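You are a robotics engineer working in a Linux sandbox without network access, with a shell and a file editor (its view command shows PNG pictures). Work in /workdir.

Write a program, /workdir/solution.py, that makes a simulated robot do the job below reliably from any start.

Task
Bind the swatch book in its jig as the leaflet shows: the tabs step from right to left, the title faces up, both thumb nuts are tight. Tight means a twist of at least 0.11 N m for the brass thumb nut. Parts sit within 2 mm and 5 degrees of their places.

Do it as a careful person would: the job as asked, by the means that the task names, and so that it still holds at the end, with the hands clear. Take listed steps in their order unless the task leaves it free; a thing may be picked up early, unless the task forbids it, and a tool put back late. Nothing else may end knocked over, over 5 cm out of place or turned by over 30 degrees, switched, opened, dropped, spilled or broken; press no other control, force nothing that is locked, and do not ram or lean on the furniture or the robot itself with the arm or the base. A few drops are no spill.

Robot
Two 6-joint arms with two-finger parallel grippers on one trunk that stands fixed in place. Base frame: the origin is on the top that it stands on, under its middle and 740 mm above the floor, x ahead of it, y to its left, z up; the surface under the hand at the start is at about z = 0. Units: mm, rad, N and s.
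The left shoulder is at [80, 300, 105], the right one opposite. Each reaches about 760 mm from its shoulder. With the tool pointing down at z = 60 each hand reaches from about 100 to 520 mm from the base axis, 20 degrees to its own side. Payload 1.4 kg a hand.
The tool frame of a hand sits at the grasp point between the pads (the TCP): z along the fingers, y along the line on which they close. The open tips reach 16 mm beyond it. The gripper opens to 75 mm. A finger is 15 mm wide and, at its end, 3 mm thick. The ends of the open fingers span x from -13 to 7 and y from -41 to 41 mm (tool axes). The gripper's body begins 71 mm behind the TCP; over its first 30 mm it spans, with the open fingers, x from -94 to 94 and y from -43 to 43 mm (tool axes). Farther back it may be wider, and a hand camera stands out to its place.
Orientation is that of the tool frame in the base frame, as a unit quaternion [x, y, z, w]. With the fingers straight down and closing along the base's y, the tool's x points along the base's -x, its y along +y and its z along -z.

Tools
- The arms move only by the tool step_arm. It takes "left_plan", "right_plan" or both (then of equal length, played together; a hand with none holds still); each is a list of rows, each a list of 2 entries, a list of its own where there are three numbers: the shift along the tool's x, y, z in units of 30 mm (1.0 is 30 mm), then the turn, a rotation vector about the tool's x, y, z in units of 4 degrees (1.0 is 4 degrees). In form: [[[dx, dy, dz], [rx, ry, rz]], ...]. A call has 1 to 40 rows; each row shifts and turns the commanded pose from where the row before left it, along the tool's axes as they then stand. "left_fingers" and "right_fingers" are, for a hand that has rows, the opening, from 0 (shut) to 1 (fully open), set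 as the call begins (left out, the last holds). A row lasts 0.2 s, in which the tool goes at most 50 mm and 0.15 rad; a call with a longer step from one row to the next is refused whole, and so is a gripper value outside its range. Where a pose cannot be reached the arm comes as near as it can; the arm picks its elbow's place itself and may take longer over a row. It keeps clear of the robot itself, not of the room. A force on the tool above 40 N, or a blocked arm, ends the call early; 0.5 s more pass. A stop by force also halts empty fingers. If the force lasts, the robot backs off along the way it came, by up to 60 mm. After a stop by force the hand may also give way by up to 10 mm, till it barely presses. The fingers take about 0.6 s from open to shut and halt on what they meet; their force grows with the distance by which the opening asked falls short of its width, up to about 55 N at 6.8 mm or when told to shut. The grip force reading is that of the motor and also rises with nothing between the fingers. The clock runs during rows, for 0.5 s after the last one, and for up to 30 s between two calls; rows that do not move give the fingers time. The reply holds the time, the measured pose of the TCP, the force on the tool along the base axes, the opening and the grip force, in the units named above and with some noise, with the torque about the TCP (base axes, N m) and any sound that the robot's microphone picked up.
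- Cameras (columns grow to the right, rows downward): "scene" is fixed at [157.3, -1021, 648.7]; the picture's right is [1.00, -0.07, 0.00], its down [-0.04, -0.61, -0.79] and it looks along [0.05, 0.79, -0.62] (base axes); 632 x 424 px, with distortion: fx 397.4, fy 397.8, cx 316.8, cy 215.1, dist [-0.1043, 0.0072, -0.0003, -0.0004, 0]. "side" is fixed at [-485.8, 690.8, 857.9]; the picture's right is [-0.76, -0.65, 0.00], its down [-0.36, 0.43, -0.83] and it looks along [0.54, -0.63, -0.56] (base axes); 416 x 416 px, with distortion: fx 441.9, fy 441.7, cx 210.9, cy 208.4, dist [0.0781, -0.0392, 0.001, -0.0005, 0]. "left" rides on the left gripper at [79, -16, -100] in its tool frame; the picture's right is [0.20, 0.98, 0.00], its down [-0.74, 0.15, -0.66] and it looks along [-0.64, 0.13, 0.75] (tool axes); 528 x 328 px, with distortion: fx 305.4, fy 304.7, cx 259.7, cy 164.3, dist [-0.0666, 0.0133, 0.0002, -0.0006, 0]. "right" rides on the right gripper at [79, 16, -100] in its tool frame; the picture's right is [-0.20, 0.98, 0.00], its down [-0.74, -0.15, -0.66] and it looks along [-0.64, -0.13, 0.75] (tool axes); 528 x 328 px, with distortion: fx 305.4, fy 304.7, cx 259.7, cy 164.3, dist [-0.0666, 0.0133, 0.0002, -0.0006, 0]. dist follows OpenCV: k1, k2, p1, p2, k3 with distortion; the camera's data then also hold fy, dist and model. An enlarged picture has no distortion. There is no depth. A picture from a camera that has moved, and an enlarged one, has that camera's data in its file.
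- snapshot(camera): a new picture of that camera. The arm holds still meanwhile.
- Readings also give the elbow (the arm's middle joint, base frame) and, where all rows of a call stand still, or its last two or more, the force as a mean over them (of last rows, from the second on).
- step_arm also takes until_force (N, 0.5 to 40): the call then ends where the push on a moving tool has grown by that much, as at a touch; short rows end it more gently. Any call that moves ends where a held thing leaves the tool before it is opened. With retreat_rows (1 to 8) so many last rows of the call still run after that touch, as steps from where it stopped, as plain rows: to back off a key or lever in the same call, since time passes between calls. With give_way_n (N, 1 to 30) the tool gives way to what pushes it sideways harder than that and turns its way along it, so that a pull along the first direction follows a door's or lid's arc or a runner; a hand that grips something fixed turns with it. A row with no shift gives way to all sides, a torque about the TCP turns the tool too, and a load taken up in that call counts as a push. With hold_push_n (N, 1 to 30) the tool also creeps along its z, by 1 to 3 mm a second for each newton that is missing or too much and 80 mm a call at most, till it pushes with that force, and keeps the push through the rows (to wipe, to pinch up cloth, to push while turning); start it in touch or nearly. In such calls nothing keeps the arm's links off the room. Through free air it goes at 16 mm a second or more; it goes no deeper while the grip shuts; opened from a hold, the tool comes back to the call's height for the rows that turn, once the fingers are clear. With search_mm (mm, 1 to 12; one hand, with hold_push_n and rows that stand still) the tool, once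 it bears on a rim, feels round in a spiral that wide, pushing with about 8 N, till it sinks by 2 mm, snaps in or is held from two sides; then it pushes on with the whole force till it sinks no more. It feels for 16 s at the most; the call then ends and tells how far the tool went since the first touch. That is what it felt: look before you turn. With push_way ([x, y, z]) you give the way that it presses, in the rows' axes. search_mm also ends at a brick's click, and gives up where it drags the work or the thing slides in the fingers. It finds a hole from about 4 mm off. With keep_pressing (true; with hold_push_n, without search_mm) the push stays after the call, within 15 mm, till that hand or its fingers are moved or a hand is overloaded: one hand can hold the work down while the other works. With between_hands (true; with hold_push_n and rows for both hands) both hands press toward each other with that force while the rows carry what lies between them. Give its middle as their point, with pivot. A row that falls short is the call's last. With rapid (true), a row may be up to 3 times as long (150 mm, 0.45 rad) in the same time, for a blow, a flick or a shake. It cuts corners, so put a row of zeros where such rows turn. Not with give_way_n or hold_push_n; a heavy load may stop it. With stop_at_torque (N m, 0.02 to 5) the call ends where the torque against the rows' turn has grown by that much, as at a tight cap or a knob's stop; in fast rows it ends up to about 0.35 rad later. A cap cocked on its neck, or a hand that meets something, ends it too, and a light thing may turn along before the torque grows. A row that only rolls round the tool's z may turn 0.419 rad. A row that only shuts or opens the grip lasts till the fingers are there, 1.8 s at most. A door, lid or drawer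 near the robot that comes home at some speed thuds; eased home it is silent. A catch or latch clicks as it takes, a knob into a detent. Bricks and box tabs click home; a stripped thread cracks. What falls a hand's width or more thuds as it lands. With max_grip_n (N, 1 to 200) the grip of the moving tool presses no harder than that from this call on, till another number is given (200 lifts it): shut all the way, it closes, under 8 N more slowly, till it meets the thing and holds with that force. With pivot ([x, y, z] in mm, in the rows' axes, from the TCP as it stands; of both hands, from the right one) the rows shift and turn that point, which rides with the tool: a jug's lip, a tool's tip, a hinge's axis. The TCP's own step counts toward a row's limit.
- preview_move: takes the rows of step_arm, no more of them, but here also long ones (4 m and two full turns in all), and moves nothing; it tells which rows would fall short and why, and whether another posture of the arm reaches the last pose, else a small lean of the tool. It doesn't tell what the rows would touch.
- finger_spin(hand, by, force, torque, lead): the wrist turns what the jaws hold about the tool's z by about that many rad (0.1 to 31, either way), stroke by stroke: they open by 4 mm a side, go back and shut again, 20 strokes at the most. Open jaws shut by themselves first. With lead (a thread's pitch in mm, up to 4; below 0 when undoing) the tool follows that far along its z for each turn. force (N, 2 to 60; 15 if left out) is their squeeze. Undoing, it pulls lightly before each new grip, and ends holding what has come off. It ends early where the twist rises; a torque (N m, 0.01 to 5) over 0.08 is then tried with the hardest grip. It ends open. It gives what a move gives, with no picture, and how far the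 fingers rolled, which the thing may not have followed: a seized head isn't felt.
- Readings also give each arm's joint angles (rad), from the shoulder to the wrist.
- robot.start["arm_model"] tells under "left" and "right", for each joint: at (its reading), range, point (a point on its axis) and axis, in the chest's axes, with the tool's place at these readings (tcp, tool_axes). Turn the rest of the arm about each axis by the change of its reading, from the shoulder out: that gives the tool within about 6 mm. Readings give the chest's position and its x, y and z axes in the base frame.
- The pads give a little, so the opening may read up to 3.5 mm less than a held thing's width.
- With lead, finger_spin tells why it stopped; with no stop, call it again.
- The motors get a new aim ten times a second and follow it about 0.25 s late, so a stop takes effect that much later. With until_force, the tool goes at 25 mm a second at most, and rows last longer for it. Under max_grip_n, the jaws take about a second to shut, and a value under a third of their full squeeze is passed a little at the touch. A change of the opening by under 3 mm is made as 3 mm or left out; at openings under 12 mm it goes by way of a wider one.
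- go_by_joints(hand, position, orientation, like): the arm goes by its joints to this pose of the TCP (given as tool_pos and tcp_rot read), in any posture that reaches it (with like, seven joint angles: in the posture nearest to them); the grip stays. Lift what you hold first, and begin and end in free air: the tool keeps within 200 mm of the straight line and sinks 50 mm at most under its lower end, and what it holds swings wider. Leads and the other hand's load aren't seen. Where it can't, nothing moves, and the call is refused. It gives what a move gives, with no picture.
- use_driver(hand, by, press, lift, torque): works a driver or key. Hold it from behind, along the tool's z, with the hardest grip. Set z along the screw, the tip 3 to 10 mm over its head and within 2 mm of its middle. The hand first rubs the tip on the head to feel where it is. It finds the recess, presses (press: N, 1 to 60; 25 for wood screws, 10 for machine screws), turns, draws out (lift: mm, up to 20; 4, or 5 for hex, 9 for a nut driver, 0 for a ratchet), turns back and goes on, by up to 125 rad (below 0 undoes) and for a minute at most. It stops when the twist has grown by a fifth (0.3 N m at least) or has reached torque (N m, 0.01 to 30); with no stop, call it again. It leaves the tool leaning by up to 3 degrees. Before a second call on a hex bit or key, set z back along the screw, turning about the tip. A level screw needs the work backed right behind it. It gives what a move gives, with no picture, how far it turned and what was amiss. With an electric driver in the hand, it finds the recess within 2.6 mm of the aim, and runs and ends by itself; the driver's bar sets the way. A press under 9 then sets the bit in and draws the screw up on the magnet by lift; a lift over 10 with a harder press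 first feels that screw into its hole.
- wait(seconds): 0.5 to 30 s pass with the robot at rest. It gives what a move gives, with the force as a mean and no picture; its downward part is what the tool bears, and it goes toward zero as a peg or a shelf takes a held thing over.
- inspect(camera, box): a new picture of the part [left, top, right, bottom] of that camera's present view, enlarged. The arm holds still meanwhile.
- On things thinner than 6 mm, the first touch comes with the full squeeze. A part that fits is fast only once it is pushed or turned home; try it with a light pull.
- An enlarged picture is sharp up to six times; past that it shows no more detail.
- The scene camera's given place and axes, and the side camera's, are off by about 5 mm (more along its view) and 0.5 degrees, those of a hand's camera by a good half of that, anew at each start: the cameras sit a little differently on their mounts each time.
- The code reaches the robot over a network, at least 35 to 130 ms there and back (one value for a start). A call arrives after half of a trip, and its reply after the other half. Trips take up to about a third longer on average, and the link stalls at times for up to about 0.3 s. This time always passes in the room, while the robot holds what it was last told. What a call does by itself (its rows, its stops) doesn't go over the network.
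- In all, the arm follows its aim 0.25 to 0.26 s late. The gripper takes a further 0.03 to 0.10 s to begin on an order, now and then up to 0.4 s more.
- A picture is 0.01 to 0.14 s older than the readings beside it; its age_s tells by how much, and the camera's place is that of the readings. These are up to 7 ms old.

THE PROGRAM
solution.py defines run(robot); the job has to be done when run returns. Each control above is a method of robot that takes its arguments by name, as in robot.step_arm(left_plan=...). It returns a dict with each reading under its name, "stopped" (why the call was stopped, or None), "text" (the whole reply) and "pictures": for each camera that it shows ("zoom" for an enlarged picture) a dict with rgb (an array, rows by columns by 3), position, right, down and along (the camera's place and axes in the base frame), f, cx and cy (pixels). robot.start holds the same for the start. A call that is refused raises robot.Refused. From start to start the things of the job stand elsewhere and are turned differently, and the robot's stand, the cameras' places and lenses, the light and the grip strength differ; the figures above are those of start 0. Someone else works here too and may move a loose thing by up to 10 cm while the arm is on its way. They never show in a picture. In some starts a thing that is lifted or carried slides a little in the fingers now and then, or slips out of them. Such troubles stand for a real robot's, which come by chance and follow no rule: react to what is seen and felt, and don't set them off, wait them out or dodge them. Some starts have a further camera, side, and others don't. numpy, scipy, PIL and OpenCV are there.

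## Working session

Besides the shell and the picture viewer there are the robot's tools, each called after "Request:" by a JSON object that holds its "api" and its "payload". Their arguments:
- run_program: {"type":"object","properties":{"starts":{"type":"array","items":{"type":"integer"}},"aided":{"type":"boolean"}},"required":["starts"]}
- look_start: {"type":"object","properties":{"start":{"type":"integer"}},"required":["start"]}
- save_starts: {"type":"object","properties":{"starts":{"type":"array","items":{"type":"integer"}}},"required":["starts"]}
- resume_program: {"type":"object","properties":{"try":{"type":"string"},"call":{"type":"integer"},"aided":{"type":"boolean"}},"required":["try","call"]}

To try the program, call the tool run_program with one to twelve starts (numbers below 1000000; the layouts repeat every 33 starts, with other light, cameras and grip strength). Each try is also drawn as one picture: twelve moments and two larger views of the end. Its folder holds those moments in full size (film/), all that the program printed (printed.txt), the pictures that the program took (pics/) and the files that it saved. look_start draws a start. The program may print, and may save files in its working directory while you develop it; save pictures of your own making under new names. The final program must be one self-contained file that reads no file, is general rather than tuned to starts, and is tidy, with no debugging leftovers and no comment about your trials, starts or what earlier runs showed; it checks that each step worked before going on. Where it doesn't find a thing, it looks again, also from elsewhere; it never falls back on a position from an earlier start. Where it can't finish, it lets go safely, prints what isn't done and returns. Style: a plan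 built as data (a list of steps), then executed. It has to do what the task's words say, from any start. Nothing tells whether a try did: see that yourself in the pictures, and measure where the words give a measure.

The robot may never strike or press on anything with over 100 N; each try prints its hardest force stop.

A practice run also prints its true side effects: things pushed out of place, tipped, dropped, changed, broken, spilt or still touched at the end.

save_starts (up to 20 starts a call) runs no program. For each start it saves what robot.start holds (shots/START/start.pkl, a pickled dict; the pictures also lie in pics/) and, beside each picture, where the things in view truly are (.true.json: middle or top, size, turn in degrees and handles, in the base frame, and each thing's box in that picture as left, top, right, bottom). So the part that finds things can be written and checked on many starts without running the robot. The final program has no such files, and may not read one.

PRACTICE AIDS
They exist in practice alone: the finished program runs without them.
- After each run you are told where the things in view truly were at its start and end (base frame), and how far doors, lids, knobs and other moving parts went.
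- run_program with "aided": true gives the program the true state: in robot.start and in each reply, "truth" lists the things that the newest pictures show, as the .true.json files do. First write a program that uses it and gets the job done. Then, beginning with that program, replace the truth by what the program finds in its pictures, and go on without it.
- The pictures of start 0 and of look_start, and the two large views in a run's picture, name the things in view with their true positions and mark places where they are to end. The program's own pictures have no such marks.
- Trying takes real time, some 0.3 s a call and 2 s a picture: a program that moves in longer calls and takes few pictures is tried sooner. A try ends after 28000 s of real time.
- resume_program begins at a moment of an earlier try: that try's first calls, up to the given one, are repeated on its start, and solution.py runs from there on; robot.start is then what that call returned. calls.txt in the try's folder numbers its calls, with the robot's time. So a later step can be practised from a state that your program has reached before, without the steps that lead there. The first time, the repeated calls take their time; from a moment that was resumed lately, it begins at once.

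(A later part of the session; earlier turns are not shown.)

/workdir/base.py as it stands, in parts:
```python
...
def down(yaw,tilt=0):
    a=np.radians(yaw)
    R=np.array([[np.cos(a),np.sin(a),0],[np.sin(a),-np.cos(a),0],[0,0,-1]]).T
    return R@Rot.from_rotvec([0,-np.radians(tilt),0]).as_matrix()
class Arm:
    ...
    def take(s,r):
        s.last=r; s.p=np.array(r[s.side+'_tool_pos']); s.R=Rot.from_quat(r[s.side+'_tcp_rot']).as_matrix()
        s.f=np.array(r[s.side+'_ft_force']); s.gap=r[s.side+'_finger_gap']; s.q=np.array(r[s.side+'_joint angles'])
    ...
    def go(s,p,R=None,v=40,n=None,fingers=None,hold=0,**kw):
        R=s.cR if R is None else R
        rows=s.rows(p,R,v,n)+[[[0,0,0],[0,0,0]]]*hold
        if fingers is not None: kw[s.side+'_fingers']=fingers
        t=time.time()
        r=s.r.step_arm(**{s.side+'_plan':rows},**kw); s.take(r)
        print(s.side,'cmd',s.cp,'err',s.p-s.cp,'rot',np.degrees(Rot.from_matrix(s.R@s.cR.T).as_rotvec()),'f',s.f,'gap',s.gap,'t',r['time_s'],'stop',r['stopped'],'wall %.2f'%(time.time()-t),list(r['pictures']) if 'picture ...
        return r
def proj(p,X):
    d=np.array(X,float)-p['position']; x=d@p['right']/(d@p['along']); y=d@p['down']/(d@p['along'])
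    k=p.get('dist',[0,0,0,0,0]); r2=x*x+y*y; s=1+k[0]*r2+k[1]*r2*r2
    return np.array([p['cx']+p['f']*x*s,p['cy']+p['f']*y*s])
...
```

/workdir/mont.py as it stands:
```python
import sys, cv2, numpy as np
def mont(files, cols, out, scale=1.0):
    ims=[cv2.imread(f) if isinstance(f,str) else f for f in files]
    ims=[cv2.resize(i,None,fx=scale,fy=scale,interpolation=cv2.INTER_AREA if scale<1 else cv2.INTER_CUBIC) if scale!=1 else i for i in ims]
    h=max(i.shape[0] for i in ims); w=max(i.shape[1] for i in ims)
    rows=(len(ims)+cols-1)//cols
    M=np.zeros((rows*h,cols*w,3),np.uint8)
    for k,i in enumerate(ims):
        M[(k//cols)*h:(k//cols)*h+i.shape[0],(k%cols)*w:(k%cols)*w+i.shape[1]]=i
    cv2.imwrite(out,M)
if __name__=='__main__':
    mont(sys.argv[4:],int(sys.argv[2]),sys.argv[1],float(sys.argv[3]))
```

Request:
{"api": "run_program", "payload": {"starts": [0,5], "aided": true}}

```text
start 0: the program crashed; ended at 45 s after 53 calls; force stops 0; side effects: none; picture: runs/006_start0/film.png
truly, at the start (base frame, mm): black swatch board middle [169.0, -523.0, 14.0], turned -177.0 degrees; purple swatch board middle [241.0, 141.0, 14.0], turned 169.0 degrees; blue swatch board middle [349.0, -447.0, 14.0], turned 2.0 degrees; teal swatch board middle [415.0, 94.0, 14.0], turned -10.0 degrees; green swatch board middle [169.0, -437.0, 14.0], turned -179.0 degrees; yellow swatch board middle [257.0, 226.0, 14.0], turned 171.0 degrees; orange swatch board middle [350.0, -533.0, 14.0], turned -1.0 degrees; red swatch board middle [221.0, 45.0, 14.0], turned -13.0 degrees; white swatch board middle [171.0, -621.0, 14.0], turned 0.0 degrees; brown front cover middle [433.0, 184.0, 14.0], turned -13.0 degrees; silver washer middle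 [350.0, 25.0, 14.0], turned -101.0 degrees; silver washer middle [301.0, -613.0, 14.0], turned -89.0 degrees; brass thumb nut middle [517.0, -100.0, 6.0], turned -174.0 degrees; brass thumb nut middle [510.0, -355.0, 6.0], turned -109.0 degrees; back cover middle [264.0, -220.0, 30.0], turned -90.0 degrees; slatted rest middle [328.0, 118.0, 6.0], turned -101.0 degrees
truly, at the end (base frame, mm): black swatch board middle [169.0, -523.0, 14.0], turned -177.0 degrees; purple swatch board middle [241.0, 141.0, 14.0], turned 169.0 degrees; blue swatch board middle [349.0, -447.0, 14.0], turned 2.0 degrees; teal swatch board middle [415.0, 94.0, 14.0], turned -10.0 degrees; green swatch board middle [169.0, -437.0, 14.0], turned -179.0 degrees; yellow swatch board middle [257.0, 226.0, 14.0], turned 171.0 degrees; orange swatch board middle [350.0, -533.0, 14.0], turned -1.0 degrees; red swatch board middle [221.0, 45.0, 14.0], turned -13.0 degrees; white swatch board middle [171.0, -621.0, 14.0], turned 0.0 degrees; brown front cover middle [433.0, 184.0, 14.0], turned -13.0 degrees; silver washer middle [350.0, 25.0, 14.0], turned -101.0 degrees; silver washer middle [301.0, -613.0, 14.0], turned -89.0 degrees; brass thumb nut middle [517.0, -100.0, 6.0], turned -174.0 degrees; brass thumb nut middle [510.0, -355.0, 6.0], turned -109.0 degrees; back cover middle [264.0, -220.0, 30.0], turned -90.0 degrees; slatted rest middle [328.0, 118.0, 6.0], turned -101.0 degrees
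2.3  111. ] [-0.12  0.21 -0.25] [ 1.3 -2.   2.1]
[19 19 19 44 44 44] [13  3  5 15 28 28] [ -6 -16 -14 -29 -15 -16] [ 259.9 -224.3  109.5] [-0.33 -0.47 -0.34] [ 0.4 -0.7  2.2]
[22 22 22 52 52 52] [18  3 17 22 40 34] [ -5 -20  -6 -31 -12 -19] [ 256.7 -227.   107.8] [ 0.08  0.03 -0.13] [ 0.6 -0.9  1.7]
[26 26 26 61 61 61] [18 13 17 35 47 46] [ -8 -13  -9 -27 -14 -15] [ 254.  -229.5  106.9] [-0.14  0.12  0.01] [-0.2 -1.7  1. ]
[30 30 30 70 70 70] [23 12 19 42 50 55] [ -7 -18 -11 -28 -20 -15] [ 251.8 -230.4  106.8] [-0.03 -0.18 -0.29] [ 1.9 -1.1  1.6]
small
[31 31 31 72 72 72] [23 17 19 48 54 56] [ -8 -14 -12 -24 -17 -16] [ 250.7 -231.8  106.5] [-0.27 -0.28 -0.13] [ 0.1 -1.8  1.3]
[31 32 31 74 74 74] [23 17 19 50 56 56] [ -9 -15 -13 -24 -17 -18] [ 250.5 -232.   106.6] [-0.26  0.05 -0.21] [-0.9 -1.6  1.1]
[32 32 32 75 75 75] [28 15 21 50 61 63] [ -4 -17 -11 -26 -14 -12] [ 250.2 -231.9  107.3] [0.07 0.15 0.3 ] [ 0.8 -1.4  1.5]
[33 33 33 77 77 77] [28 15 21 52 63 65] [ -5 -18 -12 -25 -14 -12] [ 249.9 -232.4  107.2] [0.07 0.17 0.02] [ 0.4 -0.4  2.1]
[34 34 34 79 79 79] [28 15 26 52 63 65] [ -6 -19  -8 -27 -15 -14] [ 248.9 -233.1  106.1] [ 0.16  0.18 -0.06] [ 1.4 -0.3  1.4]
[34 34 34 81 81 81] [28 24 26 55 66 65] [ -7 -11  -9 -26 -14 -16] [ 248.3 -234.2  105.2] [-0.13 -0.14  0.32] [ 0.5 -1.5  0.7]
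[35 35 35 82 82 82] [28 22 26 57 66 65] [ -7 -13  -9 -26 -16 -17] [ 248.2 -234.4  105.2] [ 0.16 -0.08 -0.12] [ 0.6 -0.9  2.1]
[36 36 36 84 84 84] [28 22 26 57 66 65] [ -8 -14 -10 -27 -18 -19] [ 248.2 -234.4  105.2] [ 0.16 -0.08 -0.12] [ 0.6 -0.5  2.1]
[37 37 37 86 86 86] [30 22 26 59 73 70] [ -7 -15 -11 -27 -12 -16] [ 247.8 -235.   105.8] [-0.15  0.13  0.04] [ 1.2 -1.2  1.2]
[37 38 38 87 87 88] [30 22 26 61 75 72] [ -8 -16 -12 -27 -12 -16] [ 247.8 -235.4  106. ] [0.15 0.25 0.04] [ 0.8 -0.8  1.1]
big steps
Traceback (most recent call last):
  File "solution.py", line 78, in run
    goq(qc+amp*k); goq(qc+amp*k)
    ~~~^^^^^^^^^^
  File "solution.py", line 66, in goq
    r=robot.step_arm(right_plan=rows); A.take(r)
Refused: row 1 steps farther than a row can; nothing moved

start 5: the program crashed; ended at 41 s after 53 calls; force stops 0; side effects: none; picture: runs/006_start5/film.png
truly, at the start (base frame, mm): black swatch board middle [197.0, -577.0, 14.0], turned -158.0 degrees; purple swatch board middle [208.0, 121.0, 14.0], turned 168.0 degrees; blue swatch board middle [340.0, -445.0, 14.0], turned 21.0 degrees; teal swatch board middle [382.0, 73.0, 14.0], turned -11.0 degrees; green swatch board middle [167.0, -497.0, 14.0], turned -160.0 degrees; yellow swatch board middle [225.0, 205.0, 14.0], turned 170.0 degrees; orange swatch board middle [370.0, -526.0, 14.0], turned 18.0 degrees; red swatch board middle [188.0, 25.0, 14.0], turned -14.0 degrees; white swatch board middle [232.0, -669.0, 14.0], turned 19.0 degrees; brown front cover middle [400.0, 163.0, 14.0], turned -14.0 degrees; silver washer middle [317.0, 5.0, 14.0], turned -102.0 degrees; silver washer middle [351.0, -618.0, 14.0], turned -70.0 degrees; brass thumb nut middle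 [464.0, -164.0, 6.0], turned -173.0 degrees; brass thumb nut middle [465.0, -232.0, 6.0], turned -152.0 degrees; back cover middle [264.0, -220.0, 30.0], turned -90.0 degrees; slatted rest middle [295.0, 97.0, 6.0], turned -102.0 degrees
truly, at the end (base frame, mm): black swatch board middle [197.0, -577.0, 14.0], turned -158.0 degrees; purple swatch board middle [208.0, 121.0, 14.0], turned 168.0 degrees; blue swatch board middle [340.0, -445.0, 14.0], turned 21.0 degrees; teal swatch board middle [382.0, 73.0, 14.0], turned -11.0 degrees; green swatch board middle [167.0, -497.0, 14.0], turned -160.0 degrees; yellow swatch board middle [225.0, 205.0, 14.0], turned 170.0 degrees; orange swatch board middle [370.0, -526.0, 14.0], turned 18.0 degrees; red swatch board middle [188.0, 25.0, 14.0], turned -14.0 degrees; white swatch board middle [232.0, -669.0, 14.0], turned 19.0 degrees; brown front cover middle [400.0, 163.0, 14.0], turned -14.0 degrees; silver washer middle [317.0, 5.0, 14.0], turned -102.0 degrees; silver washer middle [351.0, -618.0, 14.0], turned -70.0 degrees; brass thumb nut middle [464.0, -164.0, 6.0], turned -173.0 degrees; brass thumb nut middle [465.0, -232.0, 6.0], turned -152.0 degrees; back cover middle [264.0, -220.0, 30.0], turned -90.0 degrees; slatted rest middle [295.0, 97.0, 6.0], turned -102.0 degrees
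260.9 -222.9  110.8] [-0.15 -0.13 -0.05] [ 0.1 -0.9  1.2]
[19 19 19 44 44 44] [ 7  5  3 26 19 30] [-12 -13 -16 -18 -25 -14] [ 258.4 -225.1  110.1] [ 0.34 -0.25  0.23] [ 1.2 -1.1  2.8]
[22 22 22 52 52 52] [14  5  5 35 31 39] [ -9 -17 -18 -18 -21 -14] [ 256.4 -226.5  110.5] [0.45 0.04 0.27] [ 0.6 -1.7  1.1]
[26 26 26 61 61 61] [16 12  9 43 43 44] [-10 -14 -18 -19 -18 -18] [ 254.5 -229.2  109.1] [0.29 0.14 0.19] [ 0.8 -0.8  2.6]
[30 30 30 70 70 70] [16 12 16 48 45 49] [-14 -18 -14 -22 -25 -21] [ 251.6 -231.2  108. ] [-0.04  0.01  0.26] [ 0.6 -0.9  2.7]
small
[31 31 31 72 72 72] [21 15 17 50 52 62] [-10 -15 -14 -22 -20 -10] [ 250.8 -231.7  107.5] [ 0.05 -0.12  0.08] [ 0.7 -1.5  2.3]
[31 32 31 73 74 74] [25 15 19 52 52 62] [ -7 -16 -13 -22 -21 -12] [ 249.8 -231.4  107. ] [ 0.16 -0.05 -0.09] [ 0.9 -2.7  1.7]
[32 32 32 75 75 75] [25 15 19 52 52 63] [ -7 -17 -14 -24 -23 -13] [ 249.8 -231.4  107. ] [ 0.2  -0.05 -0.1 ] [ 0.3 -0.6  1.2]
[33 33 33 77 77 77] [25 24 21 59 54 63] [ -8  -9 -12 -18 -23 -14] [ 248.2 -232.8  105.6] [ 0.23 -0.02  0.07] [ 0.7 -0.8  0.2]
[34 34 34 79 79 79] [25 24 21 61 54 63] [ -9  -9 -13 -18 -25 -16] [ 247.9 -233.1  105.7] [ 0.32 -0.06  0.07] [-0.3 -0.7  1.2]
[34 34 34 81 81 81] [30 24 23 61 61 67] [ -5 -10 -12 -20 -19 -14] [ 247.3 -233.2  105.7] [0.02 0.12 0.14] [ 1.3 -0.8  0.6]
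[35 35 35 82 82 82] [30 24 23 61 61 72] [ -5 -11 -13 -22 -21 -11] [ 247.1 -233.2  105.7] [0.04 0.11 0.13] [ 1.7 -0.7  1.2]
[36 36 36 84 84 84] [30 24 23 64 61 72] [ -6 -12 -13 -20 -23 -12] [ 246.8 -233.4  105.9] [0.33 0.3  0.18] [ 0.2 -1.5  1.8]
[37 37 37 86 86 86] [30 24 23 64 61 72] [ -7 -12 -14 -22 -25 -14] [ 246.6 -233.6  105.9] [0.13 0.1  0.18] [ 0.  -1.5  1.5]
[37 38 38 87 87 88] [30 24 26 64 68 74] [ -8 -13 -12 -24 -19 -14] [ 246.2 -235.1  105.5] [-0.18 -0.04  0.04] [ 1.3 -1.5  2.1]
big steps
Traceback (most recent call last):
  File "solution.py", line 78, in run
    goq(qc+amp*k); goq(qc+amp*k)
    ~~~^^^^^^^^^^
  File "solution.py", line 66, in goq
    r=robot.step_arm(right_plan=rows); A.take(r)
Refused: row 1 steps farther than a row can; nothing moved
```

```bash
cd /workdir; head -42 runs/006_start0/printed.txt | cut -c1-150;  head -42 runs/006_start5/printed.txt | cut -c1-110
```

```text
right cmd [ 264. -220.  110.] err [-1.8 -0.1 -1.1] rot [-0.24  1.7  -2.19] f [4.2 2.2 1.5] gap 75.2 t 3.2 stop None wall 1.82 []
[0 0 0 0 0 0] [ -8  24 -14  17 -12  18] [ -8  24 -14  17 -12  18] [ 262.7 -220.1  108.6] [ 0.04 -0.04  0.07] [4.5 1.9 2.1]
[4 4 4 9 9 9] [-3 20 -5 17 -5 16] [ -7  16  -9   8 -13   7] [ 261.3 -221.3  107.4] [ 0.35 -0.04 -0.16] [5.4 1.7 1.8]
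[ 7  8  7 18 18 18] [-3 20 -4 17  3 18] [-11  12 -12  -1 -14   0] [ 261.1 -222.9  107.4] [-0.23 -0.37 -0.24] [4.3 1.  2.6]
[11 11 11 26 26 26] [-1 20 -2 19 10 18] [-12   9 -13  -8 -16  -8] [ 260.8 -223.9  107.1] [-0.14 -0.27 -0.43] [3.4 0.6 2.9]
[15 15 15 35 35 35] [ 6 20  5 19 19 20] [ -9   5 -10 -16 -16 -15] [ 259.7 -224.5  106.5] [ 0.15 -0.05  0.14] [2.7 0.2 1.5]
[19 19 19 44 44 44] [11 20 10 21 31 27] [ -8   1  -9 -23 -12 -17] [ 258.5 -225.9  105.8] [ 0.09  0.16 -0.05] [3.4 0.9 1.5]
[22 22 22 52 52 52] [16 20 12 24 40 34] [ -7  -3 -11 -29 -12 -19] [ 257.5 -226.8  105.7] [ 0.    0.17 -0.23] [3.6 0.1 1.4]
[26 26 26 61 61 61] [16 20 16 33 43 42] [-10  -6 -10 -29 -18 -19] [ 255.  -229.1  105.5] [ 0.27 -0.03 -0.07] [2.  0.  1.2]
[30 30 30 70 70 70] [23 20 23 43 54 53] [ -7 -10  -7 -27 -16 -17] [ 251.4 -231.1  105.1] [0.19 0.36 0.05] [ 1.1 -0.2  1.6]
[26 26 26 61 61 61] [23 20 21 45 54 56] [ -3  -6  -5 -17  -7  -5] [ 251.  -231.2  105.2] [-0.13  0.22 -0.35] [ 0.8 -1.8  0.1]
[22 22 22 52 52 52] [21 20 21 43 52 55] [ -2  -3  -2 -10   0   2] [ 251.3 -231.1  105.2] [-0.22  0.18 -0.17] [ 0.5 -0.1  0.8]
[19 19 19 44 44 44] [19 20 21 42 50 55] [ 0  1  2 -2  7 11] [ 251.8 -231.2  105. ] [ 0.12  0.07 -0.24] [ 1.1  0.4 -0.9]
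[15 15 15 35 35 35] [18 20 21 40 49 51] [ 3  5  6  5 14 16] [ 252.3 -231.   105. ] [ 0.07  0.08 -0.1 ] [ 2.7  1.9 -0.2]
[11 11 11 26 26 26] [18 20 21 40 43 41] [ 7  9 10 13 17 15] [ 252.4 -230.1  104.7] [ 0.28  0.17 -0.12] [-0.1  1.4 -1. ]
[ 7  8  7 18 18 18] [18 20 21 36 40 37] [10 12 13 18 23 19] [ 252.5 -229.4  104.5] [-0.32 -0.05 -0.01] [-0.5  0.3 -1. ]
[4 4 4 9 9 9] [11 20 21 29 24 28] [ 7 16 17 20 16 19] [ 254.  -227.8  103.6] [ 0.32 -0.18  0.07] [ 0.2  1.1 -1.6]
[0 0 0 0 0 0] [11 20 21 22 19 21] [11 20 21 22 19 21] [ 255.3 -226.2  103.2] [ 0.35 -0.15  0.16] [ 0.1  0.3 -1.4]
[-4 -4 -4 -9 -9 -9] [ 7 17 19 15 10  9] [11 21 23 23 19 18] [ 256.5 -224.5  103.5] [-0.34 -0.08  0.11] [-1.   0.3 -2.4]
[ -7  -8  -8 -18 -18 -18] [ 0 13 17  5 -2  0] [ 7 20 24 22 16 17] [ 259.2 -222.8  103.6] [-0.01 -0.21 -0.18] [-0.7  0.5 -2.6]
[-11 -11 -11 -26 -26 -26] [-1 13 12 -2 -7 -8] [10 24 23 24 20 18] [ 261.9 -220.5  104.7] [0.14 0.03 0.22] [-1.6  1.8 -2. ]
[-15 -15 -15 -35 -35 -35] [ -3  10   7 -11 -16 -17] [12 25 22 24 19 18] [ 264.3 -218.   105.6] [-0.21 -0.15 -0.04] [-0.3  2.2 -3.3]
[-19 -19 -19 -44 -44 -44] [ -8   1   5 -18 -25 -27] [11 20 24 25 19 17] [ 266.6 -216.5  107.3] [ 0.12 -0.05 -0.12] [-0.9  2.  -2.6]
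[-22 -22 -22 -52 -52 -52] [-14  -6   5 -32 -33 -34] [ 8 16 27 20 20 18] [ 269.7 -214.4  108.1] [ 0.19  0.42 -0.25] [-0.5  0.8 -0.9]
[-26 -26 -26 -61 -61 -61] [-17  -6   0 -37 -44 -45] [ 9 20 26 24 18 16] [ 271.6 -212.7  109.3] [ 0.11 -0.12  0.16] [-0.5  1.5 -2.5]
[-30 -30 -30 -70 -70 -70] [-17  -9  -2 -49 -49 -47] [13 21 28 21 21 23] [ 274.3 -210.   110.5] [0.2  0.13 0.5 ] [-1.2  1.2 -2.4]
[-26 -26 -26 -61 -61 -61] [-21 -11  -4 -49 -53 -57] [ 5 15 22 12  9  4] [ 274.8 -210.1  110.5] [-0.21  0.03 -0.31] [ 0.7  0.5 -2.8]
[-22 -22 -22 -52 -52 -52] [-19 -11  -4 -49 -51 -55] [ 3 11 18  3  2 -3] [ 274.7 -209.9  110.7] [-0.2   0.1  -0.16] [ 0.8 -1.  -1.8]
[-19 -19 -19 -44 -44 -44] [-19 -11  -4 -48 -49 -55] [  0   8  15  -5  -5 -11] [ 274.8 -210.3  110.7] [-0.06  0.11 -0.23] [-1.8  0.2 -1.8]
[-15 -15 -15 -35 -35 -35] [-17 -11  -4 -48 -49 -54] [ -2   4  11 -13 -14 -19] [ 274.5 -210.3  110.7] [-0.14 -0.32 -0.23] [ 0.2 -0.9 -1.4]
[-11 -11 -11 -26 -26 -26] [-15 -11  -4 -48 -42 -47] [ -4   0   7 -22 -15 -21] [ 274.2 -211.1  110.7] [-0.53 -0.51 -0.43] [ 0.1 -0.9 -2.9]
[ -7  -8  -8 -18 -18 -18] [-15 -11  -2 -44 -33 -34] [ -8  -4   5 -27 -15 -17] [ 273.7 -212.4  111. ] [0.07 0.26 0.06] [ 0.  -1.9 -1. ]
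[-4 -4 -4 -9 -9 -9] [ -8 -11  -2 -35 -23 -27] [ -4  -7   2 -27 -14 -18] [ 272.  -213.6  111.3] [ 0.32  0.14 -0.04] [-0.7 -1.8 -0.2]
[0 0 0 0 0 0] [ -7 -11  -2 -27 -16 -17] [ -7 -11  -2 -27 -16 -17] [ 269.9 -215.8  111.6] [-0.18 -0.27 -0.06] [ 0.3 -1.5  0.7]
[4 4 4 9 9 9] [ -5 -11  -2 -20  -4  -6] [ -9 -15  -6 -29 -12 -15] [ 268.8 -217.6  111.9] [-0.2   0.11 -0.28] [ 0.7 -1.4  1. ]
[ 7  8  7 18 18 18] [  2 -11  -2 -13   5   2] [ -6 -19 -10 -31 -12 -16] [ 266.9 -218.8  112.3] [-0.5  -0.39 -0.32] [ 1.1 -1.7  2.7]
[11 11 11 26 26 26] [ 2 -8  0 -2  9  6] [ -9 -19 -11 -29 -17 -20] [ 265.1 -220.4  111.8] [ 0.21  0.21 -0.11] [ 0.  -0.7  1.3]
[15 15 15 35 35 35] [ 7 -1  0  8 21 20] [ -8 -16 -15 -27 -14 -15] [ 262.8 -222.3  111. ] [-0.12  0.21 -0.25] [ 1.3 -2.   2.1]
[19 19 19 44 44 44] [13  3  5 15 28 28] [ -6 -16 -14 -29 -15 -16] [ 259.9 -224.3  109.5] [-0.33 -0.47 -0.34] [ 0.4 -0.7  2.2]
[22 22 22 52 52 52] [18  3 17 22 40 34] [ -5 -20  -6 -31 -12 -19] [ 256.7 -227.   107.8] [ 0.08  0.03 -0.13] [ 0.6 -0.9  1.7]
[26 26 26 61 61 61] [18 13 17 35 47 46] [ -8 -13  -9 -27 -14 -15] [ 254.  -229.5  106.9] [-0.14  0.12  0.01] [-0.2 -1.7  1. ]
[30 30 30 70 70 70] [23 12 19 42 50 55] [ -7 -18 -11 -28 -20 -15] [ 251.8 -230.4  106.8] [-0.03 -0.18 -0.29] [ 1.9 -1.1  1.6]
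right cmd [ 264. -220.  110.] err [-1.3  0.2  0.6] rot [ 0.41  1.54 -1.94] f [4.2 2.1 1.2] gap 75.1 t 3.1 stop
[0 0 0 0 0 0] [-14  17 -18  19 -19   7] [-14  17 -18  19 -19   7] [ 263.2 -219.8  110.5] [-0.32  0.21 -0.09] [
[4 4 4 9 9 9] [-10  17 -16  21 -14   7] [-14  14 -20  12 -23  -2] [ 262.7 -220.5  110.1] [-0.08 -0.08 -0.27] [
[ 7  8  7 18 18 18] [ -7  17 -11  21  -5   9] [-15  10 -19   3 -22  -9] [ 262.  -221.9  109.3] [-0.12 -0.15 -0
[11 11 11 26 26 26] [ 0 17  0 22  5 13] [-11   6 -12  -5 -21 -14] [ 259.7 -223.3  107.6] [0.07 0.06 0.04] [3.5
[15 15 15 35 35 35] [ 6 19  0 24 14 23] [ -9   4 -15 -11 -21 -12] [ 259.2 -223.8  107.9] [ 0.08 -0.13  0.29] [
[19 19 19 44 44 44] [ 9 19  2 26 22 32] [-10   1 -17 -18 -22 -12] [ 258.5 -224.6  108. ] [0.15 0.11 0.42] [ 1.
[22 22 22 52 52 52] [14 19  7 31 31 37] [ -9  -3 -16 -22 -21 -16] [ 256.7 -226.3  107.3] [ 0.25 -0.02  0.24] [
[26 26 26 61 61 61] [18 19 12 36 40 48] [ -8  -7 -15 -26 -21 -14] [ 254.3 -228.1  106.9] [-0.08 -0.04  0.3 ] [
[30 30 30 70 70 70] [21 19 16 47 49 60] [ -9 -11 -14 -23 -21 -10] [ 251.6 -230.5  107. ] [0.21 0.15 0.36] [ 0.
[26 26 26 61 61 61] [21 19 16 47 49 60] [ -5  -7 -11 -15 -12  -2] [ 251.5 -230.7  106.9] [ 0.11 -0.05  0.26] [
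[22 22 22 52 52 52] [21 19 16 47 47 60] [-2 -3 -7 -6 -5  7] [ 251.6 -230.5  106.9] [ 0.39 -0.13  0.35] [ 1.  -
[19 19 19 44 44 44] [19 19 16 45 45 58] [ 0  1 -3  1  1 14] [ 251.9 -230.3  106.8] [ 0.25 -0.07  0.43] [-0.5 -
[15 15 15 35 35 35] [19 19 16 43 45 55] [ 4  4  1  8 10 20] [ 252.3 -229.9  106.7] [0.12 0.08 0.42] [-0.5 -1.3
[11 11 11 26 26 26] [16 17 16 43 43 42] [ 5  6  4 16 17 15] [ 253.  -230.2  106.4] [ 0.23  0.11 -0.13] [-0.4 -
[ 7  8  7 18 18 18] [14 17 16 40 36 32] [ 6 10  8 22 19 14] [ 253.5 -229.1  106.2] [0.18 0.26 0.11] [ 0.1  2. 
[4 4 4 9 9 9] [14 17 16 31 28 23] [10 14 12 22 19 14] [ 254.7 -227.   105.4] [-0.1   0.13  0.03] [-1.9  0.1 -2
[0 0 0 0 0 0] [14 17 16 22 21 20] [14 17 16 22 21 20] [ 256.  -225.   105.2] [-0.12  0.02  0.46] [-0.2  0.7 -2
[-4 -4 -4 -9 -9 -9] [ 9 17 16 14  9  7] [13 21 19 22 18 15] [ 258.  -223.5  104. ] [ 0.39 -0.18  0.04] [ 0.1  
[ -7  -8  -8 -18 -18 -18] [ 6 12 16  1  3  0] [13 20 23 18 21 17] [ 260.6 -221.6  104.8] [ 0.33 -0.16  0.55] [
[-11 -11 -11 -26 -26 -26] [-1  6 12 -6 -7 -8] [10 18 23 20 19 18] [ 262.2 -219.9  105.5] [-0.43  0.11 -0.23] [
[-15 -15 -15 -35 -35 -35] [ -3   6   7 -14 -18 -17] [12 21 22 21 17 18] [ 265.2 -217.4  106.5] [ 0.2  -0.23  0
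[-19 -19 -19 -44 -44 -44] [ -8  -2   3 -21 -25 -26] [11 17 21 22 19 17] [ 267.4 -215.8  108.4] [-0.14  0.   -0
[-22 -22 -22 -52 -52 -52] [-12  -4  -2 -30 -32 -33] [10 19 20 22 21 19] [ 270.2 -213.8  109.6] [-0.37  0.05 -0
[-26 -26 -26 -61 -61 -61] [-15  -9  -2 -39 -40 -47] [11 18 24 22 21 14] [ 272.6 -212.2  110.5] [-0.03  0.02  0
[-30 -30 -30 -70 -70 -70] [-19  -9  -4 -49 -49 -55] [11 21 26 21 21 15] [ 274.9 -210.2  110.9] [-0.22  0.07  0
[-26 -26 -26 -61 -61 -61] [-21 -11  -4 -49 -51 -55] [ 5 16 22 12 10  6] [ 275.3 -210.5  111.1] [ 0.17 -0.09  0
[-22 -22 -22 -52 -52 -52] [-21 -11  -4 -49 -49 -55] [ 1 12 18  3  4 -3] [ 275.3 -210.7  111.1] [0.01 0.   0.19
[-19 -19 -19 -44 -44 -44] [-21 -11  -4 -49 -47 -54] [ -2   8  14  -6  -3 -11] [ 275.3 -210.7  110.9] [-0.11  0
[-15 -15 -15 -35 -35 -35] [-19 -11  -4 -48 -46 -50] [ -4   4  11 -13 -11 -15] [ 275.  -210.8  110.9] [ 0.07  0
[-11 -11 -11 -26 -26 -26] [-15 -11  -4 -42 -44 -34] [ -4   1   7 -16 -18  -8] [ 272.9 -210.8  111.1] [0.12 0.2
[ -7  -8  -8 -18 -18 -18] [-15 -11  -4 -37 -44 -34] [ -8  -3   3 -20 -26 -17] [ 271.7 -211.7  111.1] [-0.04 -0
[-4 -4 -4 -9 -9 -9] [-15 -11  -4 -32 -33 -26] [-11  -7  -1 -24 -24 -18] [ 270.7 -213.9  111.3] [-0.56 -0.04 -0
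[0 0 0 0 0 0] [-10 -11  -4 -20 -21 -15] [-10 -11  -4 -20 -21 -15] [ 268.9 -215.7  111.7] [ 0.04  0.33 -0.35] [
[4 4 4 9 9 9] [ -3  -9  -4 -11 -11  -5] [ -7 -12  -8 -20 -20 -14] [ 266.7 -217.4  112.3] [-0.13 -0.28  0.17] [
[ 7  8  7 18 18 18] [-3 -9 -4 -4 -5  0] [-11 -16 -12 -22 -22 -18] [ 265.3 -219.2  112.4] [-0.38 -0.35 -0.07] [
[11 11 11 26 26 26] [ 2 -1 -4  8  7 14] [ -9 -12 -16 -19 -19 -13] [ 263.  -221.1  111.5] [-0.27 -0.1  -0.1 ] [
[15 15 15 35 35 35] [ 2  5 -4 19 10 20] [-13 -10 -19 -16 -25 -15] [ 260.9 -222.9  110.8] [-0.15 -0.13 -0.05] [
[19 19 19 44 44 44] [ 7  5  3 26 19 30] [-12 -13 -16 -18 -25 -14] [ 258.4 -225.1  110.1] [ 0.34 -0.25  0.23] [
[22 22 22 52 52 52] [14  5  5 35 31 39] [ -9 -17 -18 -18 -21 -14] [ 256.4 -226.5  110.5] [0.45 0.04 0.27] [ 0.
[26 26 26 61 61 61] [16 12  9 43 43 44] [-10 -14 -18 -19 -18 -18] [ 254.5 -229.2  109.1] [0.29 0.14 0.19] [ 0.
[30 30 30 70 70 70] [16 12 16 48 45 49] [-14 -18 -14 -22 -25 -21] [ 251.6 -231.2  108. ] [-0.04  0.01  0.26] [
```

```bash
cd /workdir; cat > e3.py <<'E'
def run(robot):
    A=Arm(robot,'right'); L=Arm(robot,'left'); data=[]
    T={t['name']:t for t in robot.start['truth']}
    def snap(a,tag,zooms=()):
        r=a.r.wait(seconds=0.5); a.take(r)
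        p=robot.snapshot(camera=a.side)['pictures'][a.side]
        zs=[robot.inspect(camera=a.side,box=list(b))['pictures']['zoom'] for b in zooms]
        data.append(dict(tag=tag,side=a.side,pic=p,zooms=zs,p=a.p,R=a.R,q=a.q,cp=a.cp,cR=a.cR,gap=a.gap))
    J=np.array([264,-220,0.])
    quad=[(130,0,290,100),(240,0,400,100),(130,70,290,170),(240,70,400,170)]
    for yaw,off,z in [(180,0,130),(180,0,90),(220,10,110),(270,30,120),(270,50,90),(270,20,80),(300,30,110),(140,20,120),(95,40,110),(95,20,85),(180,-30,170),(180,60,60)]:
        a=np.radians(yaw)
        A.go([A.cp[0],A.cp[1],max(z,A.cp[2])])
        A.go(J+[off*np.cos(a),off*np.sin(a),z],down(yaw))
        snap(A,'jig',quad if (yaw,z) in((180,90),(270,90)) else ())
    A.go(A.cp+[0,0,50])
    for arm,names in ((A,['blue swatch board','orange swatch board','white swatch board','black swatch board','green swatch board']),(L,['brown front cover','teal swatch board','red swatch board','purple swatch board','yellow swatch board'])):
        for n in names:
            t=T[n]; yaw=t['yaw']%180+(180 if t['yaw']%180<90 else 0); a=np.radians(yaw)
            if n.startswith('white'): yaw=170; a=np.radians(yaw)
            for off,z in ((30,90),(5,55)):
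                arm.go(np.array(t['centre'][:2]+[0])+[off*np.cos(a),off*np.sin(a),z],down(yaw))
                snap(arm,n)
            arm.go(arm.cp+[0,0,40])
    for t in robot.start['truth']:
        if 'washer' in t['name'] or 'nut' in t['name']:
            c=np.array(t['centre']); arm=L if c[1]>0 else A
            b=np.array([60,300 if arm is L else -300]); yaw=np.degrees(np.arctan2(*(b-c[:2])[::-1])); a=np.radians(yaw)
            off=10+max(0,np.linalg.norm(b-c[:2])-430)
            arm.go(c+[off*np.cos(a),off*np.sin(a),70],down(yaw))
            arm.go(c+[off*np.cos(a),off*np.sin(a),45],down(yaw))
            p=robot.snapshot(camera=arm.side)['pictures'][arm.side]; u=proj(p,c)
            snap(arm,t['name'],[[int(v) for v in (u[0]-70,max(0,u[1]-44),u[0]+70,max(0,u[1]-44)+88)]])
            arm.go(arm.cp+[0,0,40])
    pickle.dump((data,robot.start['truth']),open('e3.pkl','wb'))
E
cat base.py e3.py > solution.py
```

```text
(no output)
```

Request:
{"api": "run_program", "payload": {"starts": [0,5,8], "aided": true}}

```text
start 0: the program ran to its end; ended at 125 s after 155 calls; force stops 0; side effects: none; picture: runs/007_start0/film.png
truly, at the start (base frame, mm): black swatch board middle [169.0, -523.0, 14.0], turned -177.0 degrees; purple swatch board middle [241.0, 141.0, 14.0], turned 169.0 degrees; blue swatch board middle [349.0, -447.0, 14.0], turned 2.0 degrees; teal swatch board middle [415.0, 94.0, 14.0], turned -10.0 degrees; green swatch board middle [169.0, -437.0, 14.0], turned -179.0 degrees; yellow swatch board middle [257.0, 226.0, 14.0], turned 171.0 degrees; orange swatch board middle [350.0, -533.0, 14.0], turned -1.0 degrees; red swatch board middle [221.0, 45.0, 14.0], turned -13.0 degrees; white swatch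 board middle [171.0, -621.0, 14.0], turned 0.0 degrees; brown front cover middle [433.0, 184.0, 14.0], turned -13.0 degrees; silver washer middle [350.0, 25.0, 14.0], turned -101.0 degrees; silver washer middle [301.0, -613.0, 14.0], turned -89.0 degrees; brass thumb nut middle [517.0, -100.0, 6.0], turned -174.0 degrees; brass thumb nut middle [510.0, -355.0, 6.0], turned -109.0 degrees; back cover middle [264.0, -220.0, 30.0], turned -90.0 degrees; slatted rest middle [328.0, 118.0, 6.0], turned -101.0 degrees
truly, at the end (base frame, mm): black swatch board middle [169.0, -523.0, 14.0], turned -177.0 degrees; purple swatch board middle [241.0, 141.0, 14.0], turned 169.0 degrees; blue swatch board middle [349.0, -447.0, 14.0], turned 2.0 degrees; teal swatch board middle [415.0, 94.0, 14.0], turned -10.0 degrees; green swatch board middle [169.0, -437.0, 14.0], turned -179.0 degrees; yellow swatch board middle [257.0, 226.0, 14.0], turned 171.0 degrees; orange swatch board middle [350.0, -533.0, 14.0], turned -1.0 degrees; red swatch board middle [221.0, 45.0, 14.0], turned -13.0 degrees; white swatch board middle [171.0, -621.0, 14.0], turned 0.0 degrees; brown front cover middle [433.0, 184.0, 14.0], turned -13.0 degrees; silver washer middle [350.0, 25.0, 14.0], turned -101.0 degrees; silver washer middle [301.0, -613.0, 14.0], turned -89.0 degrees; brass thumb nut middle [517.0, -100.0, 6.0], turned -174.0 degrees; brass thumb nut middle [510.0, -355.0, 6.0], turned -109.0 degrees; slatted rest middle [328.0, 118.0, 6.0], turned -101.0 degrees; leaflet middle [654.0, -220.0, 133.0], turned -90.0 degrees
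 146.72  90.  ] err [-1.45 -5.02  0.2 ] rot [0.21 1.02 1.6 ] f [ 2.9 -3.4  1.6] gap 75.2 t 94.3 stop None wall 0.79 []
left cmd [236.09 141.95  55.  ] err [-5.59 -1.65  6.8 ] rot [-0.17  0.59  0.67] f [-0.5 -1.6  2.3] gap 75.2 t 96.5 stop None wall 0.61 []
left cmd [236.09 141.95  95.  ] err [ 2.61 -6.65 -7.9 ] rot [-0.83 -0.27  0.45] f [-0.5 -1.4 -2.8] gap 75.2 t 98.5 stop None wall 0.54 []
left cmd [227.37 230.69  90.  ] err [ 7.23 -5.29  0.7 ] rot [-0.63 -0.75  1.89] f [ 3.1 -1.6  1.4] gap 75.2 t 99.8 stop None wall 0.76 []
left cmd [252.06 226.78  55.  ] err [-3.46 -2.18  7.4 ] rot [-0.1   0.24  0.62] f [-0.9 -1.1  2.7] gap 75.2 t 102.0 stop None wall 0.63 []
left cmd [252.06 226.78  95.  ] err [ 4.84 -4.48 -7.1 ] rot [-0.51 -0.65  0.51] f [ 0.1  0.1 -2.3] gap 75.2 t 104.0 stop None wall 0.51 []
left cmd [342.74  31.88  84.  ] err [ 2.56 -5.08  2.3 ] rot [-1.77 -1.02  1.49] f [-7.1  6.1 -4. ] gap 75.2 t 105.9 stop None wall 1.17 []
left cmd [342.74  31.88  59.  ] err [-3.44  0.42 12.4 ] rot [-0.49  0.32  0.92] f [-0.4 -0.5  1.5] gap 75.2 t 106.7 stop None wall 0.49 []
left cmd [342.74  31.88  99.  ] err [ 5.16 -7.28  2.5 ] rot [-2.38 -1.64  1.03] f [-3.9  3.7 -2.3] gap 75.2 t 108.9 stop None wall 0.52 []
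right cmd [ 294.9  -605.08   84.  ] err [ 3.5  -4.32  1.6 ] rot [-2.5  -1.19  2.71] f [-4.2  5.8 -2.4] gap 75.2 t 111.1 stop None wall 1.61 []
right cmd [ 294.9  -605.08   59.  ] err [-1.    2.48 12.4 ] rot [-0.51  0.25  1.48] f [0.2 0.4 0.8] gap 75.2 t 111.9 stop None wall 0.53 []
right cmd [ 294.9  -605.08   99.  ] err [ 5.9  -9.02  2.1 ] rot [-2.81 -1.56  1.07] f [-3.1  4.4 -1.3] gap 75.2 t 114.1 stop None wall 0.53 []
right cmd [ 444.77 -131.61   76.  ] err [0.63 5.01 4.6 ] rot [ 1.18 -1.16 -0.9 ] f [-9.2 -4.2 -3.3] gap 75.2 t 117.5 stop None wall 2.13 []
right cmd [ 444.77 -131.61   51.  ] err [-5.07  2.51 12.  ] rot [ 0.51  0.34 -0.9 ] f [0.7 0.9 2.6] gap 75.2 t 118.3 stop None wall 0.74 []
right cmd [ 444.77 -131.61   91.  ] err [7.83 7.71 4.4 ] rot [ 2.05 -3.08 -0.9 ] f [-6.5 -2.7 -2.2] gap 75.2 t 120.5 stop None wall 0.51 []
right cmd [ 476.9  -350.95   76.  ] err [-4.9   0.15  4.9 ] rot [ 0.11 -0.01 -1.06] f [-8.2  0.4 -1.6] gap 75.2 t 122.3 stop None wall 1.13 []
right cmd [ 476.9  -350.95   51.  ] err [-5.7  -0.05 12.7 ] rot [ 0.14  0.34 -1.18] f [0.3 0.4 1.6] gap 75.2 t 123.1 stop None wall 0.48 []
right cmd [ 476.9  -350.95   91.  ] err [ 9.4  -1.65  5.1 ] rot [-0.33 -3.54 -1.18] f [-7.3  0.5 -2.7] gap 75.2 t 125.3 stop None wall 0.49 []

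start 5: the program ran to its end; ended at 117 s after 155 calls; force stops 0; side effects: none; picture: runs/007_start5/film.png
truly, at the start (base frame, mm): black swatch board middle [197.0, -577.0, 14.0], turned -158.0 degrees; purple swatch board middle [208.0, 121.0, 14.0], turned 168.0 degrees; blue swatch board middle [340.0, -445.0, 14.0], turned 21.0 degrees; teal swatch board middle [382.0, 73.0, 14.0], turned -11.0 degrees; green swatch board middle [167.0, -497.0, 14.0], turned -160.0 degrees; yellow swatch board middle [225.0, 205.0, 14.0], turned 170.0 degrees; orange swatch board middle [370.0, -526.0, 14.0], turned 18.0 degrees; red swatch board middle [188.0, 25.0, 14.0], turned -14.0 degrees; white swatch board middle [232.0, -669.0, 14.0], turned 19.0 degrees; brown front cover middle [400.0, 163.0, 14.0], turned -14.0 degrees; silver washer middle [317.0, 5.0, 14.0], turned -102.0 degrees; silver washer middle [351.0, -618.0, 14.0], turned -70.0 degrees; brass thumb nut middle [464.0, -164.0, 6.0], turned -173.0 degrees; brass thumb nut middle [465.0, -232.0, 6.0], turned -152.0 degrees; back cover middle [264.0, -220.0, 30.0], turned -90.0 degrees; slatted rest middle [295.0, 97.0, 6.0], turned -102.0 degrees
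truly, at the end (base frame, mm): black swatch board middle [197.0, -577.0, 14.0], turned -158.0 degrees; purple swatch board middle [208.0, 121.0, 14.0], turned 168.0 degrees; blue swatch board middle [340.0, -445.0, 14.0], turned 21.0 degrees; teal swatch board middle [382.0, 73.0, 14.0], turned -11.0 degrees; green swatch board middle [167.0, -497.0, 14.0], turned -160.0 degrees; yellow swatch board middle [225.0, 205.0, 14.0], turned 170.0 degrees; orange swatch board middle [370.0, -526.0, 14.0], turned 18.0 degrees; red swatch board middle [188.0, 25.0, 14.0], turned -14.0 degrees; white swatch board middle [232.0, -669.0, 14.0], turned 19.0 degrees; brown front cover middle [400.0, 163.0, 14.0], turned -14.0 degrees; silver washer middle [317.0, 5.0, 14.0], turned -102.0 degrees; silver washer middle [351.0, -618.0, 14.0], turned -70.0 degrees; brass thumb nut middle [464.0, -164.0, 6.0], turned -173.0 degrees; brass thumb nut middle [465.0, -232.0, 6.0], turned -152.0 degrees; slatted rest middle [295.0, 97.0, 6.0], turned -102.0 degrees; leaflet middle [653.0, -152.0, 133.0], turned -90.0 degrees
7.24  90.  ] err [-2.26 -3.84  0.2 ] rot [-0.04  0.7   0.75] f [ 1.6 -4.   2.4] gap 75.1 t 88.7 stop None wall 0.78 []
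left cmd [203.11 122.04  55.  ] err [-5.41  0.66  4.9 ] rot [-0.16  0.71  0.52] f [ 0.1 -0.6  2. ] gap 75.1 t 90.8 stop None wall 0.58 []
left cmd [203.11 122.04  95.  ] err [  0.59  -4.54 -10.9 ] rot [-0.92 -0.02  0.07] f [-0.6 -1.  -0.4] gap 75.1 t 92.6 stop None wall 0.48 []
left cmd [195.46 210.21  90.  ] err [ 4.84 -8.81  0.  ] rot [-0.97 -0.61  1.4 ] f [ 1.9 -2.8  1.3] gap 75.1 t 93.7 stop None wall 0.72 []
left cmd [220.08 205.87  55.  ] err [-3.58 -4.17  6.5 ] rot [-0.29  0.6   0.24] f [-0.1 -1.1  3.1] gap 75.1 t 95.8 stop None wall 0.58 []
left cmd [220.08 205.87  95.  ] err [ 3.42 -6.67 -7.2 ] rot [-0.86 -0.62  0.13] f [ 0.3 -1.8 -1.8] gap 75.1 t 97.7 stop None wall 0.49 []
left cmd [310.43  12.54  84.  ] err [ 2.57 -3.34 -0.1 ] rot [-2.01 -1.1   2.01] f [-5.   5.7 -3.2] gap 75.1 t 99.4 stop None wall 1.11 []
left cmd [310.43  12.54  59.  ] err [-2.23  3.36 10.7 ] rot [-0.47  0.34  0.89] f [0.3 0.9 1.6] gap 75.1 t 100.2 stop None wall 0.45 []
left cmd [310.43  12.54  99.  ] err [ 3.87 -3.94 -1.6 ] rot [-2.01 -1.1   0.88] f [-2.7  3.  -1.1] gap 75.1 t 102.1 stop None wall 0.45 []
right cmd [ 343.54 -609.85   84.  ] err [-2.24 -8.25  2.7 ] rot [-2.08 -1.59  1.74] f [-7.7  6.7 -3.8] gap 75.1 t 104.6 stop None wall 1.66 []
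right cmd [ 343.54 -609.85   59.  ] err [-7.44  0.75  9.2 ] rot [0.29 0.37 0.15] f [-0.5 -1.1  2.6] gap 75.1 t 105.4 stop None wall 0.40 []
right cmd [ 343.54 -609.85   99.  ] err [ 0.36 -7.85  3.  ] rot [-2.72 -2.19  0.1 ] f [-5.7  5.2 -2.3] gap 75.1 t 107.3 stop None wall 0.50 []
right cmd [ 454.52 -167.19   76.  ] err [0.88 5.19 5.5 ] rot [ 1.16 -1.43  0.04] f [-9.3 -2.6 -3.7] gap 75.1 t 110.4 stop None wall 1.94 []
right cmd [ 454.52 -167.19   51.  ] err [-5.02  3.39 14.1 ] rot [0.64 0.34 0.04] f [-0.1  0.3  1.7] gap 75.1 t 111.1 stop None wall 0.76 []
right cmd [ 454.52 -167.19   91.  ] err [9.08 7.79 5.1 ] rot [ 1.88 -2.95  0.06] f [-5.6 -1.8 -1.4] gap 75.1 t 113.0 stop None wall 0.49 []
right cmd [ 455.14 -233.66   76.  ] err [ -6.84   0.26 -10.6 ] rot [ 0.06  3.46 -0.46] f [9.  1.1 1.4] gap 75.1 t 114.0 stop None wall 0.62 []
right cmd [ 455.14 -233.66   51.  ] err [-6.44  0.16 -4.7 ] rot [ 0.1   3.   -0.58] f [6.5 0.8 0.7] gap 75.1 t 114.7 stop None wall 0.50 []
right cmd [ 455.14 -233.66   91.  ] err [  6.26   2.26 -15.4 ] rot [ 0.58 -0.07 -0.47] f [ 1.1 -1.1 -1.1] gap 75.1 t 116.7 stop None wall 0.42 []

start 8: the program ran to its end; ended at 130 s after 155 calls; force stops 0; side effects: none; picture: runs/007_start8/film.png
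truly, at the start (base frame, mm): black swatch board middle [133.0, -565.0, 14.0], turned -158.0 degrees; purple swatch board middle [228.0, 81.0, 14.0], turned 165.0 degrees; blue swatch board middle [278.0, -435.0, 14.0], turned 21.0 degrees; teal swatch board middle [399.0, 21.0, 14.0], turned -14.0 degrees; green swatch board middle [104.0, -484.0, 14.0], turned -160.0 degrees; yellow swatch board middle [251.0, 164.0, 14.0], turned 167.0 degrees; orange swatch board middle [307.0, -516.0, 14.0], turned 18.0 degrees; red swatch board middle [202.0, -14.0, 14.0], turned -17.0 degrees; white swatch board middle [166.0, -657.0, 14.0], turned 19.0 degrees; brown front cover middle [423.0, 110.0, 14.0], turned -17.0 degrees; silver washer middle [329.0, -43.0, 14.0], turned -105.0 degrees; silver washer middle [287.0, -608.0, 14.0], turned -70.0 degrees; brass thumb nut middle [394.0, -208.0, 6.0], turned -68.0 degrees; brass thumb nut middle [343.0, -215.0, 6.0], turned 136.0 degrees; back cover middle [264.0, -220.0, 30.0], turned -90.0 degrees; leaflet middle [645.0, -231.0, 133.0], turned -91.0 degrees
truly, at the end (base frame, mm): black swatch board middle [133.0, -565.0, 14.0], turned -158.0 degrees; purple swatch board middle [228.0, 81.0, 14.0], turned 165.0 degrees; blue swatch board middle [278.0, -435.0, 14.0], turned 21.0 degrees; teal swatch board middle [399.0, 21.0, 14.0], turned -14.0 degrees; green swatch board middle [104.0, -484.0, 14.0], turned -160.0 degrees; yellow swatch board middle [251.0, 164.0, 14.0], turned 167.0 degrees; orange swatch board middle [307.0, -516.0, 14.0], turned 18.0 degrees; red swatch board middle [202.0, -14.0, 14.0], turned -17.0 degrees; white swatch board middle [166.0, -657.0, 14.0], turned 19.0 degrees; brown front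 cover middle [423.0, 110.0, 14.0], turned -17.0 degrees; silver washer middle [329.0, -43.0, 14.0], turned -105.0 degrees; silver washer middle [287.0, -608.0, 14.0], turned -70.0 degrees; brass thumb nut middle [394.0, -208.0, 6.0], turned -68.0 degrees; brass thumb nut middle [343.0, -215.0, 6.0], turned 136.0 degrees; back cover middle [264.0, -220.0, 30.0], turned -90.0 degrees; slatted rest middle [313.0, 51.0, 6.0], turned -105.0 degrees
.  ] err [ -3.92  -0.86 -12.6 ] rot [0.73 1.18 0.98] f [ 3.2 -4.   0.8] gap 74.9 t 97.0 stop None wall 0.78 []
left cmd [223.17  82.29  55.  ] err [-3.87 -1.49 -5.  ] rot [-0.58 -0.04  0.86] f [-0.1 -0.3  2.9] gap 74.9 t 99.2 stop None wall 0.58 []
left cmd [223.17  82.29  95.  ] err [  0.13  -4.49 -22.8 ] rot [-0.58 -0.04  0.64] f [ 0.1 -1.6 -3.7] gap 74.9 t 101.3 stop None wall 0.51 []
left cmd [221.77 170.75  90.  ] err [ -1.07  -0.95 -10.3 ] rot [0.19 0.67 1.41] f [ 3.8 -3.5  1.5] gap 74.9 t 102.5 stop None wall 0.78 []
left cmd [246.13 165.12  55.  ] err [-3.63  0.38 -4.6 ] rot [-0.37 -0.19  0.83] f [ 0.9 -0.8  2.3] gap 74.9 t 104.7 stop None wall 0.59 []
left cmd [246.13 165.12  95.  ] err [  2.27  -2.52 -22.8 ] rot [-0.52 -0.52  0.6 ] f [ 0.6 -1.5 -2.6] gap 74.9 t 106.7 stop None wall 0.50 []
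right cmd [321.77 -49.91  84.  ] err [4.73 1.71 4.8 ] rot [ 2.36 -1.27  0.46] f [-4.3 -6.1 -1.7] gap 74.9 t 109.9 stop None wall 1.78 []
right cmd [321.77 -49.91  59.  ] err [-2.17 -4.59 14.3 ] rot [0.62 0.62 0.36] f [-0.3 -0.1  0.9] gap 74.9 t 110.7 stop None wall 0.46 []
right cmd [321.77 -49.91  99.  ] err [6.33 3.01 2.1 ] rot [ 2.21 -1.21  0.36] f [-2.4 -2.5 -1.4] gap 74.9 t 113.0 stop None wall 0.52 []
right cmd [ 281.07 -599.95   84.  ] err [-3.17 -3.25  3.6 ] rot [-1.85 -0.61  1.15] f [-5.   6.3 -2.3] gap 74.9 t 116.6 stop None wall 2.26 []
right cmd [ 281.07 -599.95   59.  ] err [-5.27  0.35 13.  ] rot [-0.51  0.26  0.79] f [0.1 0.2 2.4] gap 74.9 t 117.4 stop None wall 0.80 []
right cmd [ 281.07 -599.95   99.  ] err [ 0.63 -7.35 -0.9 ] rot [-2.26 -0.91  0.74] f [-3.   3.1 -1.2] gap 74.9 t 119.7 stop None wall 0.50 []
right cmd [ 384.36 -210.66   76.  ] err [-4.86 -3.14  3.1 ] rot [0.45 0.06 0.23] f [-5.9 -1.4 -1.1] gap 74.9 t 122.5 stop None wall 1.69 []
right cmd [ 384.36 -210.66   51.  ] err [-3.36 -1.54 11.3 ] rot [ 0.58 -0.04  0.36] f [ 0.5 -0.5  2.3] gap 74.9 t 123.3 stop None wall 0.53 []
right cmd [ 384.36 -210.66   91.  ] err [ 4.24  0.06 -3.2 ] rot [ 0.72 -1.06  0.36] f [-3.9 -1.1 -2.9] gap 74.9 t 125.7 stop None wall 0.58 []
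right cmd [ 333.42 -217.88   76.  ] err [-5.42 -3.42 -1.3 ] rot [-0.3   2.85  0.08] f [6.  0.8 1.4] gap 74.9 t 126.7 stop None wall 0.58 []
right cmd [ 333.42 -217.88   51.  ] err [-5.22 -3.32  3.9 ] rot [-0.04  1.85 -0.04] f [2.9 0.9 1.8] gap 74.9 t 127.5 stop None wall 0.46 []
right cmd [ 333.42 -217.88   91.  ] err [  5.08  -0.52 -11.5 ] rot [ 0.58 -0.03 -0.04] f [ 0.9 -1.2 -2. ] gap 74.9 t 129.7 stop None wall 0.48 []
```

```bash
cd /workdir; python3 -c "
import pickle,cv2
from mont import mont
d,T=pickle.load(open('runs/007_start0/e3.pkl','rb'))
ims=[x['pic']['rgb'][...,::-1] for x in d]
mont(ims[:12]+ims[12:32:1][:16],4,'v/m.png',0.9)
d5,T=pickle.load(open('runs/007_start5/e3.pkl','rb'))
d8,T=pickle.load(open('runs/007_start8/e3.pkl','rb'))
mont([x['pic']['rgb'][...,::-1] for x in d[-4:]]+[z['rgb'][...,::-1] for D in (d,d5,d8) for x in D[-4:] for z in x['zooms']],4,'v/m2.png',0.9)
"
```

```text
(no output)
```

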